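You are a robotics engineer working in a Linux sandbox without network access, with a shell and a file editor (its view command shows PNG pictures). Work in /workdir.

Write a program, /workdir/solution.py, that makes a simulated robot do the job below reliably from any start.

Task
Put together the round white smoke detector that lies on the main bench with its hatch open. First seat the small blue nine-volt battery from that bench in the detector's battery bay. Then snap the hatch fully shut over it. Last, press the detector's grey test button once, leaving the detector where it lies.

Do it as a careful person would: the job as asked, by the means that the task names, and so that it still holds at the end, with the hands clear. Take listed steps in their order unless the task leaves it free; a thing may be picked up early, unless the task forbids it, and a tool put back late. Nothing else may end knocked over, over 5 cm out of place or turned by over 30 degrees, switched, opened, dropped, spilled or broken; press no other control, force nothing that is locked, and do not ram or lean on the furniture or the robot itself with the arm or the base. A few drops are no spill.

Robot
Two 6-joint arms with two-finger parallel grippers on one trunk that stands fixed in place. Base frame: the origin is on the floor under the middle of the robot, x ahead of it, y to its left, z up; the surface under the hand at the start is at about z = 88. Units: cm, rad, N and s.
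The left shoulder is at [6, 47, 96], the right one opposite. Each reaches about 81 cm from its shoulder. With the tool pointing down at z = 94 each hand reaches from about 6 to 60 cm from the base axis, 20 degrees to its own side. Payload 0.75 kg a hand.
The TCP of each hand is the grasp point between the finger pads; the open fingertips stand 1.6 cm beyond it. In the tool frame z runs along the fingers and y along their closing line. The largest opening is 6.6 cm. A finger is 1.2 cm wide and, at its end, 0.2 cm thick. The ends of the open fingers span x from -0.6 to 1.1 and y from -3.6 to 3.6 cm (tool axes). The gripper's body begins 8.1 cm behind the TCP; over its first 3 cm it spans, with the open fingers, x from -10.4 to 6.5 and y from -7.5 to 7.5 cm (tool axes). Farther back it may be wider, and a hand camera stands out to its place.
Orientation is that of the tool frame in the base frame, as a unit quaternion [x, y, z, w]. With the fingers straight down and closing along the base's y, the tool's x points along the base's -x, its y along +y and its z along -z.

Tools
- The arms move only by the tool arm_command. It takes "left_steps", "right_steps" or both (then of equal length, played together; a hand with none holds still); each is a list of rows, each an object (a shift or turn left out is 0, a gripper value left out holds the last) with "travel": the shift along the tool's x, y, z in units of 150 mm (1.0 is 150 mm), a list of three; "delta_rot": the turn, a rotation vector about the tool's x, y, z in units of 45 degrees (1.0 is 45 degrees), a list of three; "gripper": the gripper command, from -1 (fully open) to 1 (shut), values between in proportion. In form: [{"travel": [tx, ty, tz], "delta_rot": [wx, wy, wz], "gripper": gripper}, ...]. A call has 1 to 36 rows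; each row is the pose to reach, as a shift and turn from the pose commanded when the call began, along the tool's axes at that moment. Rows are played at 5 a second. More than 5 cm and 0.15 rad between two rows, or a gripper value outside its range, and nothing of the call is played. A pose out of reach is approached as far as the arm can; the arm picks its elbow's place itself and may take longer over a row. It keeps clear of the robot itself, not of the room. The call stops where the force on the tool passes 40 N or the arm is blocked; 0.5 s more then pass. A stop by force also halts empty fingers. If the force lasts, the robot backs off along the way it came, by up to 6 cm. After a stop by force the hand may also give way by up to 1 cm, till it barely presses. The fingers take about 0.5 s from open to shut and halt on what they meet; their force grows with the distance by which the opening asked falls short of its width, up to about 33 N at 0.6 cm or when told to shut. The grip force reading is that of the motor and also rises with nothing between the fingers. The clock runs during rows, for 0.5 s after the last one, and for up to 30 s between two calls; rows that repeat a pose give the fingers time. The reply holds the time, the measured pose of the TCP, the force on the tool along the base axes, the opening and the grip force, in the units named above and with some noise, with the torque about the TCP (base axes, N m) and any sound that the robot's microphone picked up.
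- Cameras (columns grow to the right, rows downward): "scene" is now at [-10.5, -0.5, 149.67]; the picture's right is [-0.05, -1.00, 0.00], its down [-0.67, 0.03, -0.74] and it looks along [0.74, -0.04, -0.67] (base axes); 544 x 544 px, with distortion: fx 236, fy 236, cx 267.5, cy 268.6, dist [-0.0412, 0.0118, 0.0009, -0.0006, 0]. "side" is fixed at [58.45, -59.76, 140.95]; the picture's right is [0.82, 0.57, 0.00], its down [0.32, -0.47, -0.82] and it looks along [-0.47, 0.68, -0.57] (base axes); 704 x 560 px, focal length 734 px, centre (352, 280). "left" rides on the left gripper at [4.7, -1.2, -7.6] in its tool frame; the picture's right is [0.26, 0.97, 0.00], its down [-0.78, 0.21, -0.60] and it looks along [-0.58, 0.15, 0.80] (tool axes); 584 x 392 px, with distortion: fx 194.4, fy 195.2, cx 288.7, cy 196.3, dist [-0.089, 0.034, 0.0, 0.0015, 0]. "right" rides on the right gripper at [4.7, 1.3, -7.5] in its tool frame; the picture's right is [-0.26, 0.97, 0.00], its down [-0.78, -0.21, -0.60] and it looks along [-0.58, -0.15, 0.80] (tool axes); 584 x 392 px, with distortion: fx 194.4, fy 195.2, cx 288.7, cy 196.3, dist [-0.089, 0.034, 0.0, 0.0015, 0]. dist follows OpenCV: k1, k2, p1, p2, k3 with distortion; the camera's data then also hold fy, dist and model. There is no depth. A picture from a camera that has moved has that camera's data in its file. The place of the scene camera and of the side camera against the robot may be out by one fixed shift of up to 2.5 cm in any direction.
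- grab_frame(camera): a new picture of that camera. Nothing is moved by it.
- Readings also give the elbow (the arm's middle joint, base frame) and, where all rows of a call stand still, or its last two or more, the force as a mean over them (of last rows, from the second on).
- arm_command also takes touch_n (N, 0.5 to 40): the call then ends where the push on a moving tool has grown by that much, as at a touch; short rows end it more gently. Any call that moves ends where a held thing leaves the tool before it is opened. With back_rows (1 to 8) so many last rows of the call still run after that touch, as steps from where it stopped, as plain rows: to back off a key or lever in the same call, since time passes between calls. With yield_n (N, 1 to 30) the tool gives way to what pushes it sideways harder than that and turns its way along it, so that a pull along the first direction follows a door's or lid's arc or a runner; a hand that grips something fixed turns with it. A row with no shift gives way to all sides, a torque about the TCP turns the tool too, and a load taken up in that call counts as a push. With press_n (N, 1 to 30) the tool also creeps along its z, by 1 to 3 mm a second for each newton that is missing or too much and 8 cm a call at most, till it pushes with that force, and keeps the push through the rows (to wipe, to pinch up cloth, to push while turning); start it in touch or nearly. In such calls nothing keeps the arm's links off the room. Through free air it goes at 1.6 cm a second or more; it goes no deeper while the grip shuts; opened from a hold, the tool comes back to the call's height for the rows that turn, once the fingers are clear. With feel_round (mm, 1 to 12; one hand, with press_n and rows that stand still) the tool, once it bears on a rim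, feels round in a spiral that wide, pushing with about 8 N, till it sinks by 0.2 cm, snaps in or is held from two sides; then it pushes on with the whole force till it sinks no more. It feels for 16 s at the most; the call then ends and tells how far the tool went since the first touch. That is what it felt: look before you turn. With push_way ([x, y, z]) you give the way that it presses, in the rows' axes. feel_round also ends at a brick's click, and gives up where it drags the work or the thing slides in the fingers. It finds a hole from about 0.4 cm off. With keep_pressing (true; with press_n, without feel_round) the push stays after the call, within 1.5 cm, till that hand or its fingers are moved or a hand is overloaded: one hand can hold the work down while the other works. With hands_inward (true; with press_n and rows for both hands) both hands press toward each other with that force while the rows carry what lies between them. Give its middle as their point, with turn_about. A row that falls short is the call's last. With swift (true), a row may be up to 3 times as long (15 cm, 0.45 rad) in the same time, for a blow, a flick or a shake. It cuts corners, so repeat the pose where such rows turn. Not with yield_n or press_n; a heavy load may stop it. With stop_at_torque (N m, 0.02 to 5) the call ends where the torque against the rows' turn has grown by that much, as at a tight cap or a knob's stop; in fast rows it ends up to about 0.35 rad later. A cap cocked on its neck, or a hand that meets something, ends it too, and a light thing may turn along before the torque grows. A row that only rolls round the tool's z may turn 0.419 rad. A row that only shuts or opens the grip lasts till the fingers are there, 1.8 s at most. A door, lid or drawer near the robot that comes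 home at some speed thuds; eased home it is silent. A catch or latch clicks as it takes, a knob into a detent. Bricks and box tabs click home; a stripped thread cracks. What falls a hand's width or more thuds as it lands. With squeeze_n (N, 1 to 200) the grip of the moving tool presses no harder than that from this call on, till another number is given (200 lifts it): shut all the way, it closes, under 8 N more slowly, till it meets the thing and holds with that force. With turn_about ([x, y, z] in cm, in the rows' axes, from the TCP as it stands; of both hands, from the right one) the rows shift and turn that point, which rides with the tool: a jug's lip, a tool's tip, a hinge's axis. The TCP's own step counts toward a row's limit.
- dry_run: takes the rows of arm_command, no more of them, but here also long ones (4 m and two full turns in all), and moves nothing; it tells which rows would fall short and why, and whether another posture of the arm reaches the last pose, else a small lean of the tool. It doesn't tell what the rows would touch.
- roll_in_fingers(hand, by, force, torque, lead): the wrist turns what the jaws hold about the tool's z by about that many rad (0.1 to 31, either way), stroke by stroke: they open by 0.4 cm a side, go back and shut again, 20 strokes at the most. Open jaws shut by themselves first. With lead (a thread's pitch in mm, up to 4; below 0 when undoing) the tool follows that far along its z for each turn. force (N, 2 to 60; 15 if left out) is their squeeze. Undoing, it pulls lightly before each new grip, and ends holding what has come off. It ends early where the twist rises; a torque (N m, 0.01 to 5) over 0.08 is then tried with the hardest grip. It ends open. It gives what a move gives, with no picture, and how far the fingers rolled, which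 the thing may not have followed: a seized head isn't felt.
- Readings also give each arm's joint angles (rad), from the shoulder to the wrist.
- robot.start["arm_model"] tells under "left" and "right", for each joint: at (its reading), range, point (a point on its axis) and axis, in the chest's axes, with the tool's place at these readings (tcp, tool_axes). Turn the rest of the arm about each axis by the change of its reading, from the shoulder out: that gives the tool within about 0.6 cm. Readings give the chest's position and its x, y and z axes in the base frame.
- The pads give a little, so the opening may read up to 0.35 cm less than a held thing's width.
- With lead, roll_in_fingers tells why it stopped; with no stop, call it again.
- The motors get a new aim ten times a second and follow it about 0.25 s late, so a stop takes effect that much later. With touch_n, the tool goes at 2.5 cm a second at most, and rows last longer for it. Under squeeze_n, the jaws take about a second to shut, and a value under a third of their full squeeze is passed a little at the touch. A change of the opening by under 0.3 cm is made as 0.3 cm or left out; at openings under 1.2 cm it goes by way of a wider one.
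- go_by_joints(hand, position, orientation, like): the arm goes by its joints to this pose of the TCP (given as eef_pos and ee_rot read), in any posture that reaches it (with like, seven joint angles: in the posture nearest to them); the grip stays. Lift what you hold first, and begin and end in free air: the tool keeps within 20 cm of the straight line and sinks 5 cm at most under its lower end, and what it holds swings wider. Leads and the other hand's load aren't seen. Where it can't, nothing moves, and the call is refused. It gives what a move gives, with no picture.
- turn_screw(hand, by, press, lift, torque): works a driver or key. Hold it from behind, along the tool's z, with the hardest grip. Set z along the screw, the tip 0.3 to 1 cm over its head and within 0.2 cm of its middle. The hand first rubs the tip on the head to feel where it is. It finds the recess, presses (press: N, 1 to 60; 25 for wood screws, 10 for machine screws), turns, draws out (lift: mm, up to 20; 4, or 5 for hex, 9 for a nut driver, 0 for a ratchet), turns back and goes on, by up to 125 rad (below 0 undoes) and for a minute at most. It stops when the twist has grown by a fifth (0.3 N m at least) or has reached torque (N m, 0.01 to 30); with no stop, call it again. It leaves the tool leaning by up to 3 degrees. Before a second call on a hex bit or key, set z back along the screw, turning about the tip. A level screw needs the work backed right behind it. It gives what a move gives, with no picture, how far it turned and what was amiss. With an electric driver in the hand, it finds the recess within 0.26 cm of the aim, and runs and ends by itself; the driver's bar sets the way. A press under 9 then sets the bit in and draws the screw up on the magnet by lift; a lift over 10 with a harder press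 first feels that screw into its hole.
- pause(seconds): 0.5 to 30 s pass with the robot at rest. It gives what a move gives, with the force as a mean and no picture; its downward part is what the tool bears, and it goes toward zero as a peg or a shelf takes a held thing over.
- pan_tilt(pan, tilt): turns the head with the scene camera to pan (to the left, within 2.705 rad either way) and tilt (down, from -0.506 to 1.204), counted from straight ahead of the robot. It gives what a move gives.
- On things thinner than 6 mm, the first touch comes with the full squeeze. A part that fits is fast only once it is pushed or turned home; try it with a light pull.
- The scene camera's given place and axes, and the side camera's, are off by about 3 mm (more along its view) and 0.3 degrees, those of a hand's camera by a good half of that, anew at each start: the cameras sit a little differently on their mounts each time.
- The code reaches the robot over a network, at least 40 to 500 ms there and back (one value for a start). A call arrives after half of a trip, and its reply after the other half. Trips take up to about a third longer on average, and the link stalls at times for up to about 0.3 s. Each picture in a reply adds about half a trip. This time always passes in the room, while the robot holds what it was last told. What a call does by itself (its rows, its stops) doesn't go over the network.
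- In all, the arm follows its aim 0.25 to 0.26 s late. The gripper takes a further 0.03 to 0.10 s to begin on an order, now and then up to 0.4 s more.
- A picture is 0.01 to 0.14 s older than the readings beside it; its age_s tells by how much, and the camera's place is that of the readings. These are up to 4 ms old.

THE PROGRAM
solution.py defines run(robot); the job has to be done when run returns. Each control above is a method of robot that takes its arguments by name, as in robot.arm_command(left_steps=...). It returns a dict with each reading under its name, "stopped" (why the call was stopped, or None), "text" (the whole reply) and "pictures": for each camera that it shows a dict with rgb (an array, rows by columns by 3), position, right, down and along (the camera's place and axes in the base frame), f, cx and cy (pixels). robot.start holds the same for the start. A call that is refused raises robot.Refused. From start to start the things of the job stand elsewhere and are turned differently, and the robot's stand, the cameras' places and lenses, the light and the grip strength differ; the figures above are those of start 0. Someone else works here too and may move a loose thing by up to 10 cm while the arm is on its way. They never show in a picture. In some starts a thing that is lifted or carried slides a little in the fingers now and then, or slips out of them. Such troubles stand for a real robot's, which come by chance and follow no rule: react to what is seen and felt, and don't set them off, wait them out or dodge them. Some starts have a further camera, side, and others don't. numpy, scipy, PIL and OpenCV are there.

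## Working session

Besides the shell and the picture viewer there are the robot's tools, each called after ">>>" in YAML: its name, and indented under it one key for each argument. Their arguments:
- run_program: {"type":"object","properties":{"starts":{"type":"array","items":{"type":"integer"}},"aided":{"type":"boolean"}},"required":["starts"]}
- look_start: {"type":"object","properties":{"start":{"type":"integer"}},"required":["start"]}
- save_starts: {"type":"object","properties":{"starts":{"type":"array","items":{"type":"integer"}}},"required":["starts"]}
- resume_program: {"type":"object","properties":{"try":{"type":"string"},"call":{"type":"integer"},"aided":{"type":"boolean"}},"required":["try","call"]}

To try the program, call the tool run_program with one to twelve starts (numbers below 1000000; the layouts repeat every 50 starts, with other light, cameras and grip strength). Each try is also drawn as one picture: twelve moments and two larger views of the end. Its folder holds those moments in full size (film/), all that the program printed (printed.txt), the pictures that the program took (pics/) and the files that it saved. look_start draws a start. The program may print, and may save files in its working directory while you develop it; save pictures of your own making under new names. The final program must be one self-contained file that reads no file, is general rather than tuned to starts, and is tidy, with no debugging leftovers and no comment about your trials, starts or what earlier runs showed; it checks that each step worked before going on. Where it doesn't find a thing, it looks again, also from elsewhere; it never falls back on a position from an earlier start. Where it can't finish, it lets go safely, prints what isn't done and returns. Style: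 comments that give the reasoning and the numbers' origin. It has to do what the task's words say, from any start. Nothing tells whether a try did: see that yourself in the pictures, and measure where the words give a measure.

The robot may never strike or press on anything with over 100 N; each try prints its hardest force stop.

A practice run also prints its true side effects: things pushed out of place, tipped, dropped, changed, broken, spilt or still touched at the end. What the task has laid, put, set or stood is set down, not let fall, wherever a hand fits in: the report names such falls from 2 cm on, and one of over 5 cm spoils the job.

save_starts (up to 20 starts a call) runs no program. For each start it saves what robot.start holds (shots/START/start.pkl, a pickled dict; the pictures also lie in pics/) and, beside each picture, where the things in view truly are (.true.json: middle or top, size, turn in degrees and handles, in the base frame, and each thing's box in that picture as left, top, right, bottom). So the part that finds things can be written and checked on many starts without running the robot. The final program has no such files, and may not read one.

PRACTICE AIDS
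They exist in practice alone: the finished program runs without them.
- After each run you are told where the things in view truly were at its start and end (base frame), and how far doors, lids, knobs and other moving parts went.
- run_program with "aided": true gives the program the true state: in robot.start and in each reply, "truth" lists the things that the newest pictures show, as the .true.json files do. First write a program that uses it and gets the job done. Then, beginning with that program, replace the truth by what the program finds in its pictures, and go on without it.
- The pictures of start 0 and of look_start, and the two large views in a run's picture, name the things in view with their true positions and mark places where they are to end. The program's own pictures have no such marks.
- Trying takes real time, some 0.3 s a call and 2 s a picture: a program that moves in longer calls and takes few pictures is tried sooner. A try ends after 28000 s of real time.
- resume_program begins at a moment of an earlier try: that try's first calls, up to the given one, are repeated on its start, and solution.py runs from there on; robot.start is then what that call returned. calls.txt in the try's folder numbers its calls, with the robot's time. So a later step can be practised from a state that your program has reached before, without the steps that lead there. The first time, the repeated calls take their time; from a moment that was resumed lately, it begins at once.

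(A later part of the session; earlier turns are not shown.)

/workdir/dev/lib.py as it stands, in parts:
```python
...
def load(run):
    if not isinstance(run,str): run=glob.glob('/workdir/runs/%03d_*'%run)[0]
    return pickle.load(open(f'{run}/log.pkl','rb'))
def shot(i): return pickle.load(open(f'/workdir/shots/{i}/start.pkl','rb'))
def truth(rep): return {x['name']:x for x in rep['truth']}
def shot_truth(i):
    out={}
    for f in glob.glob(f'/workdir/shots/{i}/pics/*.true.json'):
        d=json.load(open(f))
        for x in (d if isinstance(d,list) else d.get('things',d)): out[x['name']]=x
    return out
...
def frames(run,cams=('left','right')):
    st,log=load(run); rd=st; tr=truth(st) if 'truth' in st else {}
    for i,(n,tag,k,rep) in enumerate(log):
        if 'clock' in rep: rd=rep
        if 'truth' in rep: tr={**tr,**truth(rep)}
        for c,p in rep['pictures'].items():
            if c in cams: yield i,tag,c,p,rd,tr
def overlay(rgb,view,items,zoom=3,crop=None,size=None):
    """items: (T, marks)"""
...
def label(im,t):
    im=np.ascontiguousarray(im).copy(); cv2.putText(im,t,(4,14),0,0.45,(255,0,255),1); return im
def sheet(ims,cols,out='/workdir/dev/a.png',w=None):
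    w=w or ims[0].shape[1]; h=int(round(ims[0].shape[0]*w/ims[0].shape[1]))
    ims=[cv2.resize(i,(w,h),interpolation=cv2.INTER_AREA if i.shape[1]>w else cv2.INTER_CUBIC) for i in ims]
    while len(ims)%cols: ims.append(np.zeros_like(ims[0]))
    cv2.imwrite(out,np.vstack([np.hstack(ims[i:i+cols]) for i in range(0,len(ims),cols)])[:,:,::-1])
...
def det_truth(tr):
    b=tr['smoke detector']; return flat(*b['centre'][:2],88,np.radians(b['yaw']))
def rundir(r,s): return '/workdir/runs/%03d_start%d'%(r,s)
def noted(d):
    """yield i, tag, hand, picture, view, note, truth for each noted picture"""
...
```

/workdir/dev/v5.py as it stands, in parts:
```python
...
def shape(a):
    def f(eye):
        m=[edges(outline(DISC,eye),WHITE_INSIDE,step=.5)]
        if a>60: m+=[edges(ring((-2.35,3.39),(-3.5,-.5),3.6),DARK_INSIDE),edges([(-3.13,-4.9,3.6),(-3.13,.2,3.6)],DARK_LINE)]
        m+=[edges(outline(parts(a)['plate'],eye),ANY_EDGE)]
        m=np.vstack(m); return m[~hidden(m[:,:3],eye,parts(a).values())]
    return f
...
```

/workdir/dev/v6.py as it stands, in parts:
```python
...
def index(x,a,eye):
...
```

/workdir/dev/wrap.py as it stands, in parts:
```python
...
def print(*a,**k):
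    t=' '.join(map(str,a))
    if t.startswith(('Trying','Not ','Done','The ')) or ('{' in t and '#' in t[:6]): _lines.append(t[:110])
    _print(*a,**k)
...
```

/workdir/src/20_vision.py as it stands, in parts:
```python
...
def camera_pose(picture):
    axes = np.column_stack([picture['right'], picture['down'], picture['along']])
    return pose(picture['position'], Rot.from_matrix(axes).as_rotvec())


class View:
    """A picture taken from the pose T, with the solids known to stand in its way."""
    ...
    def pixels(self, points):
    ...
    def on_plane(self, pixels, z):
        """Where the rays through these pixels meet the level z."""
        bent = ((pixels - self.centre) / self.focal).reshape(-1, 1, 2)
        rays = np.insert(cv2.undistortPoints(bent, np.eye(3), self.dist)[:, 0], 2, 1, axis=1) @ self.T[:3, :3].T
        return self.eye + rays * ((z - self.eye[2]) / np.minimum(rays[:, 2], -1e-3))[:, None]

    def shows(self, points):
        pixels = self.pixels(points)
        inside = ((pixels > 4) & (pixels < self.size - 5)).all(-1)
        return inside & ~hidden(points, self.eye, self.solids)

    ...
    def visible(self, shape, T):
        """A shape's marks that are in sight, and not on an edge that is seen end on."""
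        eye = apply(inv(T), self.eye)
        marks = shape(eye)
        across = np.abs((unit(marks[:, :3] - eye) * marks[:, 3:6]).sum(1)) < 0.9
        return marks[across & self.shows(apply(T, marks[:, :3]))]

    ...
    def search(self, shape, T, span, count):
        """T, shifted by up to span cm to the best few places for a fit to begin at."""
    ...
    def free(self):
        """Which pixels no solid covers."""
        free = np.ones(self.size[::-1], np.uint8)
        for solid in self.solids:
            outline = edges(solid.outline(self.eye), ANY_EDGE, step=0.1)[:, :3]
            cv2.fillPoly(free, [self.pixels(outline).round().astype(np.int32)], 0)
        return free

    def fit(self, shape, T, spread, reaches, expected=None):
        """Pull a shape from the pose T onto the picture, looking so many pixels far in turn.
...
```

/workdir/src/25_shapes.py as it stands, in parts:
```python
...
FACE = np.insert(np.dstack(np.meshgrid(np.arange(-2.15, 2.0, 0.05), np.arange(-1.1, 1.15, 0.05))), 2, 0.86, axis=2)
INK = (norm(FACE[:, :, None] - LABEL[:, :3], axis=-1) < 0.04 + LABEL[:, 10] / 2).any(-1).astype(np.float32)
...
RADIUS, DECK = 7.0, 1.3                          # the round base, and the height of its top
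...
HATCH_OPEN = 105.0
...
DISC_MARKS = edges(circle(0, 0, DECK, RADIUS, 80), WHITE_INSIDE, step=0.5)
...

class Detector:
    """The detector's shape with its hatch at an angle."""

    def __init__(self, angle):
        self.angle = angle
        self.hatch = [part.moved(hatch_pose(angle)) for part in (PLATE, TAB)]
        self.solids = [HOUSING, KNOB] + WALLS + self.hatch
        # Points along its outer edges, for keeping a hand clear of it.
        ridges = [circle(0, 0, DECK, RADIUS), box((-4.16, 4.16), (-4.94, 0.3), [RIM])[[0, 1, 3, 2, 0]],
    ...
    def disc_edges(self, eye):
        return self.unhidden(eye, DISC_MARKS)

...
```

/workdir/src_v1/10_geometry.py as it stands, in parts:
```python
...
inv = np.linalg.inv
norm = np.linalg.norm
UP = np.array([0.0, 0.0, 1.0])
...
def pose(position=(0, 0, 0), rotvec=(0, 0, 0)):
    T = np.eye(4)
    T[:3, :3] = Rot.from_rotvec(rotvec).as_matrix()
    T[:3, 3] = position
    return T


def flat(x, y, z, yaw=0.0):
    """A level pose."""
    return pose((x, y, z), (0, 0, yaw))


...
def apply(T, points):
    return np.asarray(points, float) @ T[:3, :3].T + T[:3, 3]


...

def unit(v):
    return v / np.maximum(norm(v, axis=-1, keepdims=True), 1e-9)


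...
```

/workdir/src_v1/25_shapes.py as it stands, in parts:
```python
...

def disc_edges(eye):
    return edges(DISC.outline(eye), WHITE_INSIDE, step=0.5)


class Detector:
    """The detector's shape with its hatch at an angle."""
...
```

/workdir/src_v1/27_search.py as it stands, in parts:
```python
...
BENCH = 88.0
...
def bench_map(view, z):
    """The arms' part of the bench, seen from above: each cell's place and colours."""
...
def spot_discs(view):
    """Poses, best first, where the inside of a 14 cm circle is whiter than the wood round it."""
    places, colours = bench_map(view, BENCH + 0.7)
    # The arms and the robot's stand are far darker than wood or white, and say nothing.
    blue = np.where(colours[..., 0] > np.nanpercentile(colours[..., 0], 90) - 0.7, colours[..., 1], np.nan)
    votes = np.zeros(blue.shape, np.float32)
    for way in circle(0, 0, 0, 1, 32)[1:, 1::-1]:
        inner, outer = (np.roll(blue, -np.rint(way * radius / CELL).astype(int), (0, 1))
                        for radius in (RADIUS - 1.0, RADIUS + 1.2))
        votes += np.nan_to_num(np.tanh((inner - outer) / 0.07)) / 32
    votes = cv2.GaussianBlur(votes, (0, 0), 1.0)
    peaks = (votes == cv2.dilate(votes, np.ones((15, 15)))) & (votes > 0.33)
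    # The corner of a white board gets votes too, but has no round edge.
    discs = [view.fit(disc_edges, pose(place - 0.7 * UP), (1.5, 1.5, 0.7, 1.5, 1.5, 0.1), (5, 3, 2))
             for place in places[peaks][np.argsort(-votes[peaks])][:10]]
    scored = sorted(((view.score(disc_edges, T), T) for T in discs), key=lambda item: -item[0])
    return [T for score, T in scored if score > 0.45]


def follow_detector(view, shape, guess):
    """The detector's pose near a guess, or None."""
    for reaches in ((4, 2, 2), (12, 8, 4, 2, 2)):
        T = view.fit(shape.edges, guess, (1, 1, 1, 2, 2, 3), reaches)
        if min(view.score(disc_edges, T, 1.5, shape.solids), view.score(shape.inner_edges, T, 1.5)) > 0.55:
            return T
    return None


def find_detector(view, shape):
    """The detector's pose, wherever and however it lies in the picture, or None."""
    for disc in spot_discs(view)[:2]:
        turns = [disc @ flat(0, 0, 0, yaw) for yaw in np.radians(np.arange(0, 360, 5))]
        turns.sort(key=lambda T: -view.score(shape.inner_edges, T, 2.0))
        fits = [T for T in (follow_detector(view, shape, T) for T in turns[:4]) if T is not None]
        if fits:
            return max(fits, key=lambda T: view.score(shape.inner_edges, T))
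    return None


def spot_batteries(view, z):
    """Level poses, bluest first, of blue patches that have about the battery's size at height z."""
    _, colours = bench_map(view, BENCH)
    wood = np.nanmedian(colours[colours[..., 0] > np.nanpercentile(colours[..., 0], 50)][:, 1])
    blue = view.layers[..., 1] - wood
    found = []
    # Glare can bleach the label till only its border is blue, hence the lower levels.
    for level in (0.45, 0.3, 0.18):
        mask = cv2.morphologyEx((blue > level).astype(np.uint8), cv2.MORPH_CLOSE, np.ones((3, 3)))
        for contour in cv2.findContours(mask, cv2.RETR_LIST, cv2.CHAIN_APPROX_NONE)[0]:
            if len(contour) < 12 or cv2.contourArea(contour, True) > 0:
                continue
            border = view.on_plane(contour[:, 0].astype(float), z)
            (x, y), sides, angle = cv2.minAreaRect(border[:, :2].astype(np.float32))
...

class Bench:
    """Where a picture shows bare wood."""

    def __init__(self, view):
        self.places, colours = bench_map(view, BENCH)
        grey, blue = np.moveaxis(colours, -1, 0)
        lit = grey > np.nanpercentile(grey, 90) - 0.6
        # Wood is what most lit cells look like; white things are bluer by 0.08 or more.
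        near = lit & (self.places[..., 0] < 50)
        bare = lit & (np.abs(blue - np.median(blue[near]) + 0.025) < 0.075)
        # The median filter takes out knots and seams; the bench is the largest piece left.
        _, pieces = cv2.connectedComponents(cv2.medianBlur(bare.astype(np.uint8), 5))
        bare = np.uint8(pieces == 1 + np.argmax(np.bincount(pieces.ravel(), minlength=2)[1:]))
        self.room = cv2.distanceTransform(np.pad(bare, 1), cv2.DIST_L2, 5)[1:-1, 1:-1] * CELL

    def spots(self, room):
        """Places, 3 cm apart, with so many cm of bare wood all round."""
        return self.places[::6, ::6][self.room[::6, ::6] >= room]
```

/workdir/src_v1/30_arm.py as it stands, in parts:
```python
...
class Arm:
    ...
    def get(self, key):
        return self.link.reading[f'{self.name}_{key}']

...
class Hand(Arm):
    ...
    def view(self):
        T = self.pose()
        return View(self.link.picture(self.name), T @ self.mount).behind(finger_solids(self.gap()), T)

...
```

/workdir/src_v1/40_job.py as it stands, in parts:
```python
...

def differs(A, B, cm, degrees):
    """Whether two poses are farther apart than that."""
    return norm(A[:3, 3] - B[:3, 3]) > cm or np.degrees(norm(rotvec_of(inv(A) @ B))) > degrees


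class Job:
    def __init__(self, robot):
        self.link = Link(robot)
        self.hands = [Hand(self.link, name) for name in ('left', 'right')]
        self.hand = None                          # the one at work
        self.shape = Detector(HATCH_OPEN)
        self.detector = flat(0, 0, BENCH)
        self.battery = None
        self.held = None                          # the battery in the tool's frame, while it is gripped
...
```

View /workdir/dev/a.png

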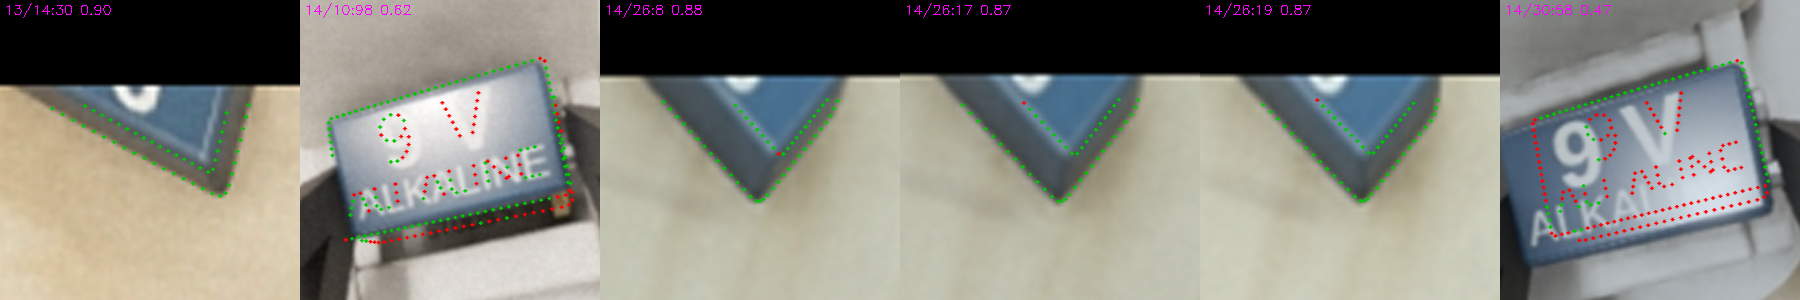

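```bash
cd /workdir; cat > dev/x10.py <<'EOF'
exec(open('/workdir/dev/lib.py').read())
ims=[]
for s in (7,10,26,30):
    st,log=load(rundir(14,s)); tr=truth(st)
    pics=[st['pictures']['scene']]+[rep['pictures']['scene'] for n,t,k,rep in log if 'scene' in rep.get('pictures',{})][:1]
    for p in pics:
        v=View(p,camera_pose(p)); b=np.array(tr['nine-volt battery']['centre']); c=v.pixels(b[None])[0]
        print(s,b,[T[:2,3] for T in spot_batteries(v,89)])
        im=overlay(p['rgb'],v,[],crop=(c[0],c[1],70),size=420); ims.append(label(im,str(s)))
sheet(ims,4)
EOF
python3 dev/x10.py
```

```text
7 [ 46.9 -12.6  88.8] []
7 [ 46.9 -12.6  88.8] []
10 [ 38.6 -11.6  88.8] []
10 [ 38.6 -11.6  88.8] []
26 [49.5 -7.  88.8] []
26 [49.5 -7.  88.8] []
30 [ 51.3 -10.6  88.8] []
30 [ 51.3 -10.6  88.8] []
```

View /workdir/dev/a.png

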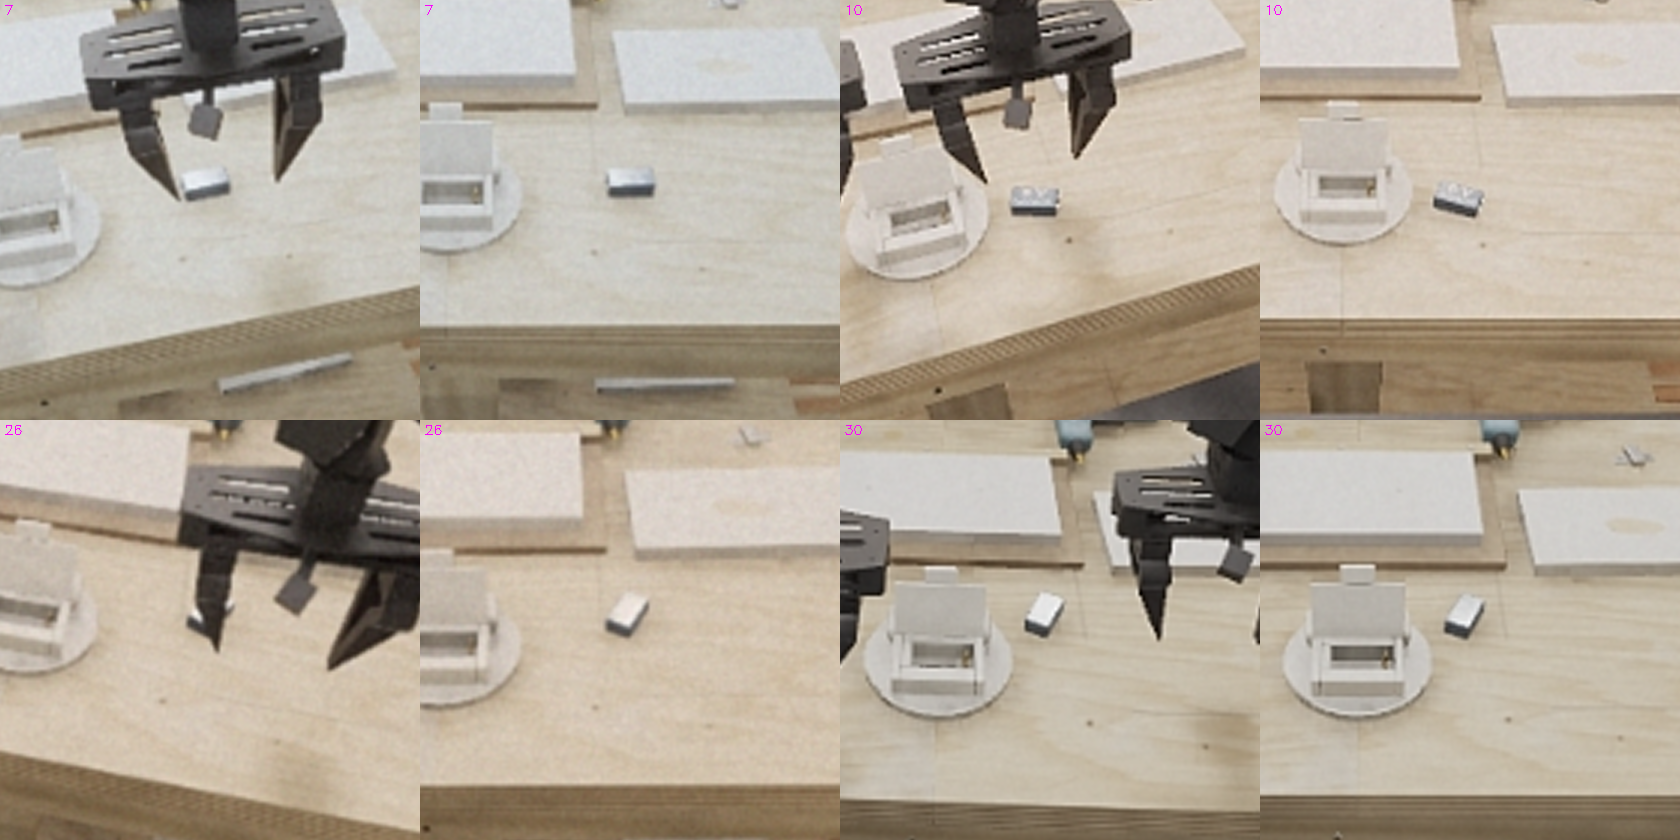

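```bash
cd /workdir; python3 - <<'EOF'
p='/workdir/src/27_search.py'; s=open(p).read()
i=s.index('    # The corner of a white board'); j=s.index('class Bench:')
s=s[:i]+'''    # The corner of a white board gets votes too, but has no round edge.
    rim = Detector(HATCH_OPEN).rim
    discs = [view.fit(rim, pose(place - DECK * UP), (1.5, 1.5, 0.7, 1.5, 1.5, 0.1), (5, 3, 2))
             for place in places[peaks][np.argsort(-votes[peaks])][:10]]
    scored = sorted(((view.score(rim, T), T) for T in discs), key=lambda item: -item[0])
    return [T for score, T in scored if score > 0.45]


def fit_detector(view, shape, guesses):
    """The best fit from these poses, or None. Right poses score 0.7 to 0.95."""
    fits = []
    for guess in guesses:
        T = view.fit(shape.edges, guess, (1, 1, 1, 3, 3, 4), (9, 6, 4, 2, 2))
        # The base's edge tells the distance, and the parts on it the turn.
        if min(view.score(shape.disc_edges, T), view.score(shape.body_edges, T)) > 0.55:
            fits.append((view.score(shape.edges, T), T))
    score, T = max(fits, key=lambda fit: fit[0], default=(0, None))
    return T if score > 0.62 and len(view.visible(shape.edges, T)) > 100 else None


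def follow_detector(view, shape, guess):
    """The detector's pose within 3 cm of a guess, or None."""
    return fit_detector(view, shape, [guess] + view.search(shape.edges, guess, 3.0, 4))


def find_detector(view, shape):
    """The detector's pose, wherever and however it lies in the picture, or None."""
    for disc in spot_discs(view)[:2]:
        turns = [disc @ flat(0, 0, 0, yaw) for yaw in np.radians(np.arange(0, 360, 5))]
        turns.sort(key=lambda T: -view.score(shape.body_edges, T, 2.0))
        found = fit_detector(view, shape, turns[:6])
        if found is not None:
            return found
    return None


def spot_batteries(view, z):
    """Level poses, likeliest first, of patches of about the battery's size at height z."""
    _, colours = bench_map(view, BENCH)
    wood = np.nanmedian(colours[colours[..., 0] > np.nanpercentile(colours[..., 0], 50)], axis=0)
    grey, blue = np.moveaxis(view.layers - wood, -1, 0)
    # Glare can bleach the top till it is only as blue as white is; the sides stay dark.
    odd = (blue + 0.2 * np.maximum(-grey, 0)) * view.free()
    found = []
    for level in (0.45, 0.3, 0.18, 0.11):
        mask = cv2.morphologyEx((odd > level).astype(np.uint8), cv2.MORPH_CLOSE, np.ones((3, 3)))
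        for contour in cv2.findContours(mask, cv2.RETR_LIST, cv2.CHAIN_APPROX_NONE)[0]:
            if len(contour) < 12 or cv2.contourArea(contour, True) > 0:
                continue
            border = view.on_plane(contour[:, 0].astype(float), z)
            (x, y), sides, angle = cv2.minAreaRect(border[:, :2].astype(np.float32))
            if 1.3 < min(sides) < 6 and 3 < max(sides) < 9 and 5 < x < 80 and abs(y) < 70:
                T = flat(x, y, z, np.radians(angle + 90 * (sides[1] > sides[0])))
                if all(differs(T, other, 0.5, 15) for _, other in found):
                    found.append((view.score(battery_outline, view.fit(battery_outline, T, (1, 1, .5, 2, 2, 20), (4, 3, 2))), T))
    return [T for score, T in sorted(found, key=lambda item: -item[0])]


def label_match(view, T):
    """How well the label's print correlates with the picture: under 0.3 if it is the wrong way round."""
    points = apply(T, FACE)
    seen = view.shows(points.reshape(-1, 3)).reshape(INK.shape)
    if seen.mean() < 0.3 or apply(inv(T), view.eye)[2] < 2:
        return 0.0

    def blurred(image, size):
        return cv2.GaussianBlur(image * seen, (0, 0), size) / (cv2.GaussianBlur(np.float32(seen), (0, 0), size) + 1e-3)

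    def detail(image, floor):
        # What has the size of a stroke, with its contrast evened out; that leaves glare out.
        strokes = blurred(image, 2) - blurred(image, 5)
        strokes = (strokes / (np.sqrt(blurred(strokes ** 2, 10)) + floor))[seen]
        return unit(strokes - strokes.mean())

    return detail(view.colours(view.pixels(points))[..., 0], 0.003) @ detail(INK, 0.1)


def fit_battery(view, guesses, span, spread=(1, 1, 1, 6, 6, 10)):
    """The best fit within span cm of these poses, and its scores for outline and label."""
    fits = []
    for guess in guesses:
        for start in [guess] + view.search(battery_outline, guess, span, 3):
            T = view.fit(battery_outline, start, spread, (6, 4, 2))
            T = view.fit(battery_edges, T, spread, (2, 2, 1.5), start)
            whole = len(view.visible(battery_outline, T)) > 60
            fits.append((T, view.score(battery_outline, T) * whole, label_match(view, T)))
    return max(fits, key=lambda fit: fit[1] + fit[2])


def follow_battery(view, guesses, span):
    """The battery's pose near one of the guesses, or None. Its outline will do, should the label glare."""
    T, outline, label = fit_battery(view, guesses, span)
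    return T if outline > 0.72 or (outline > 0.35 and label > 0.42) else None


def find_battery(view, z):
    """The battery's pose, wherever it lies in the picture near the height z, or None."""
    for patch in spot_batteries(view, z)[:3]:
        T, outline, label = fit_battery(view, [patch, patch @ flat(0, 0, 0, np.pi)], 1.5)
        if outline > 0.35 and label > 0.42:
            return T
    return None


def hatch_angle(view, T):
    """The angle, in degrees, at which the hatch's outline fits the picture best."""
    def score(angle, reach):
        return view.score(Detector(angle).hatch_edges, T, reach)

    coarse = max(np.arange(0, HATCH_OPEN + 1, 5), key=lambda angle: score(angle, 2.0))
    return max(np.clip(coarse + np.arange(-4, 5), 0, HATCH_OPEN), key=lambda angle: score(angle, 1.0))


'''+s[j:]
s=s.replace("places, colours = bench_map(view, BENCH + 0.7)","places, colours = bench_map(view, BENCH + DECK)")
s=s.replace('''    rim = Detector(HATCH_OPEN).rim
    discs = [view.fit(rim, pose''','''    discs = [view.fit(disc_edges, pose''').replace("view.score(rim, T)","view.score(disc_edges, T)")
open(p,'w').write(s)
p='/workdir/src/25_shapes.py'; s=open(p).read()
s=s.replace('''class Detector:''','''def disc_edges(eye):
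    return DISC_MARKS


class Detector:''')
open(p,'w').write(s)
p='/workdir/src/40_job.py'; s=open(p).read()
i=s.index('def differs'); j=s.index('class Job:'); f=s[i:j]; s=s[:i]+s[j:]; open(p,'w').write(s)
p='/workdir/src/10_geometry.py'; s=open(p).read()
s=s.replace('def unit(v):',f+'def unit(v):'); open(p,'w').write(s)
EOF
cat > dev/x11.py <<'EOF'
exec(open('/workdir/dev/lib.py').read())
from multiprocessing import Pool
items=[]
for i in range(40): items.append(('shot%d'%i,shot(i)['pictures']['scene'],shot_truth(i)))
for d in sorted(glob.glob('runs/01[3-9]_*')+glob.glob('runs/02*')):
    for i,tag,c,p,rd,tr in list(frames(d,('scene',)))[:3]: items.append((d[5:]+':%d'%i,p,tr))
def job(a):
    n,p,tr=a; v=View(p,camera_pose(p))
    if 'nine-volt battery' not in tr: return n+' nobat'
    b=np.array(tr['nine-volt battery']['centre']); d=np.array(tr['smoke detector']['centre'])
    P=spot_batteries(v,89); D=spot_discs(v)
    rb=[k for k,T in enumerate(P) if norm(T[:2,3]-b[:2])<4.5]; rd=[k for k,T in enumerate(D) if norm(T[:2,3]-d[:2])<4]
    return '%s b%s/%d d%s/%d'%(n,rb[:1],len(P),rd[:1],len(D))
print('; '.join(Pool(2).map(job,items)))
EOF
export OMP_NUM_THREADS=1 OPENBLAS_NUM_THREADS=1; time python3 dev/x11.py
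```

```text
shot0 b[0]/4 d[0]/2; shot1 b[0]/6 d[0]/3; shot2 b[0]/3 d[0]/2; shot3 b[0]/2 d[0]/1; shot4 b[0]/6 d[0]/1; shot5 b[0]/11 d[0]/1; shot6 b[0]/5 d[0]/1; shot7 b[1]/6 d[0]/1; shot8 b[0]/7 d[0]/2; shot9 b[0]/7 d[0]/1; shot10 b[0]/2 d[0]/2; shot11 b[0]/6 d[0]/2; shot12 b[0]/6 d[0]/1; shot13 b[0]/7 d[0]/1; shot14 b[0]/9 d[0]/1; shot15 b[0]/7 d[0]/1; shot16 b[0]/5 d[0]/2; shot17 b[0]/5 d[0]/1; shot18 b[0]/3 d[0]/1; shot19 b[0]/4 d[0]/2; shot20 b[0]/9 d[0]/1; shot21 b[0]/6 d[0]/1; shot22 b[0]/8 d[0]/2; shot23 b[0]/6 d[0]/1; shot24 b[0]/5 d[0]/2; shot25 b[0]/6 d[0]/1; shot26 b[]/4 d[0]/1; shot27 b[0]/5 d[0]/1; shot28 b[]/0 d[0]/1; shot29 b[0]/5 d[0]/1; shot30 b[0]/8 d[0]/3; shot31 b[0]/4 d[0]/1; shot32 b[0]/7 d[0]/1; shot33 b[1]/7 d[0]/1; shot34 b[0]/5 d[0]/1; shot35 b[0]/6 d[0]/1; shot36 b[0]/8 d[0]/1; shot37 b[0]/4 d[0]/1; shot38 b[0]/3 d[0]/2; shot39 b[0]/10 d[0]/2; 013_start0:5 b[0]/4 d[0]/1; 013_start0:93 b[0]/5 d[0]/1; 013_start14:5 b[0]/4 d[0]/2; 014_start1:5 b[0]/8 d[0]/1; 014_start10:5 b[0]/4 d[0]/1; 014_start10:10 b[0]/5 d[0]/1; 014_start10:12 b[0]/3 d[0]/1; 014_start15:5 b[0]/8 d[0]/1; 014_start16:5 b[0]/9 d[0]/1; 014_start26:5 b[0]/7 d[0]/1; 014_start26:10 b[0]/7 d[0]/1; 014_start26:12 b[0]/6 d[0]/1; 014_start30:5 b[0]/6 d[0]/2; 014_start30:10 b[0]/9 d[0]/2; 014_start30:12 b[0]/7 d[0]/1; 014_start5:5 b[0]/8 d[0]/1; 014_start7:5 b[1]/7 d[0]/2; 014_start7:10 b[1]/8 d[0]/2; 014_start7:12 b[1]/5 d[0]/1
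real	0m8.817s
user	0m14.117s
sys	0m0.535s
```

```bash
cd /workdir; cat > dev/x12.py <<'EOF'
exec(open('/workdir/dev/lib.py').read())
for d in sorted(glob.glob('runs/01[3-9]_*')):
    for i,tag,c,p,v,n,tr in noted(d):
        if tag=='shut_hatch':
            a=tr['battery hatch']['now']; T=follow_detector(v,Detector(3),det_truth(tr))
            if T is None: print(d,i,a,'none'); continue
            sc=[v.score(Detector(x).hatch_edges,T,1.0) for x in (-4,-2,0,2,4,6,8,12,20)]
            print(d[5:],i,a,hatch_angle(v,T),np.array(sc),apply(inv(T),v.eye))
EOF
python3 dev/x12.py
```

```text
013_start0 115 3.6 4.0 [0.22 0.32 0.58 0.68 0.81 0.73 0.43 0.42 0.32] [ 1.62 -0.71 19.12]
013_start14 75 -0.0 4.0 [0.26 0.37 0.82 0.93 0.94 0.78 0.47 0.44 0.44] [-1.63 -0.79 19.15]
014_start1 123 3.6 5.0 [0.19 0.32 0.61 0.84 0.83 0.73 0.28 0.33 0.34] [ 3.63 -0.44 19.22]
014_start1 127 3.6 5.0 [0.33 0.53 0.63 0.85 0.87 0.82 0.65 0.48 0.51] [ 3.5  -2.37 18.53]
014_start1 131 -0.0 4.0 [0.23 0.49 0.69 0.8  0.81 0.71 0.65 0.5  0.46] [ 3.64 -2.54 18.83]
014_start10 153 -0.0 3.0 [0.15 0.47 0.68 0.75 0.75 0.73 0.55 0.45 0.43] [ 1.31 -2.65 18.43]
014_start10 157 -0.0 3.0 [0.39 0.46 0.68 0.72 0.72 0.67 0.61 0.47 0.39] [ 2.03 -2.95 18.71]
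014_start10 165 -0.0 4.0 [0.43 0.45 0.62 0.69 0.7  0.68 0.61 0.57 0.4 ] [ 2.64 -3.26 19.05]
014_start10 173 -0.0 3.0 [0.45 0.54 0.47 0.5  0.51 0.44 0.44 0.37 0.29] [ 3.19 -3.22 18.56]
014_start16 47 3.6 5.0 [0.2  0.31 0.64 0.91 0.91 0.74 0.58 0.52 0.38] [-1.84 -0.23 18.66]
014_start16 51 -0.0 3.0 [0.37 0.69 0.91 0.93 0.82 0.54 0.6  0.44 0.35] [-1.25 -0.68 19.77]
014_start16 55 -0.0 4.0 [0.31 0.44 0.72 0.85 0.87 0.86 0.59 0.47 0.26] [-1.89 -1.25 19.29]
014_start16 63 -0.0 0.0 [0.62 0.78 0.86 0.58 0.67 0.58 0.56 0.42 0.25] [-2.28 -0.17 18.98]
014_start26 79 -0.0 0.0 [0.66 0.78 0.89 0.6  0.62 0.61 0.57 0.35 0.28] [-1.08 -0.02 20.07]
014_start5 104 3.6 5.0 [0.23 0.33 0.68 0.88 0.93 0.83 0.52 0.49 0.36] [-0.35 -0.49 19.2 ]
014_start5 108 -0.0 2.0 [0.43 0.71 0.89 0.9  0.62 0.61 0.56 0.41 0.36] [-0.95 -0.7  19.41]
014_start7 83 -0.0 3.0 [0.24 0.53 0.78 0.81 0.81 0.77 0.52 0.42 0.48] [-1.25 -2.14 18.96]
```

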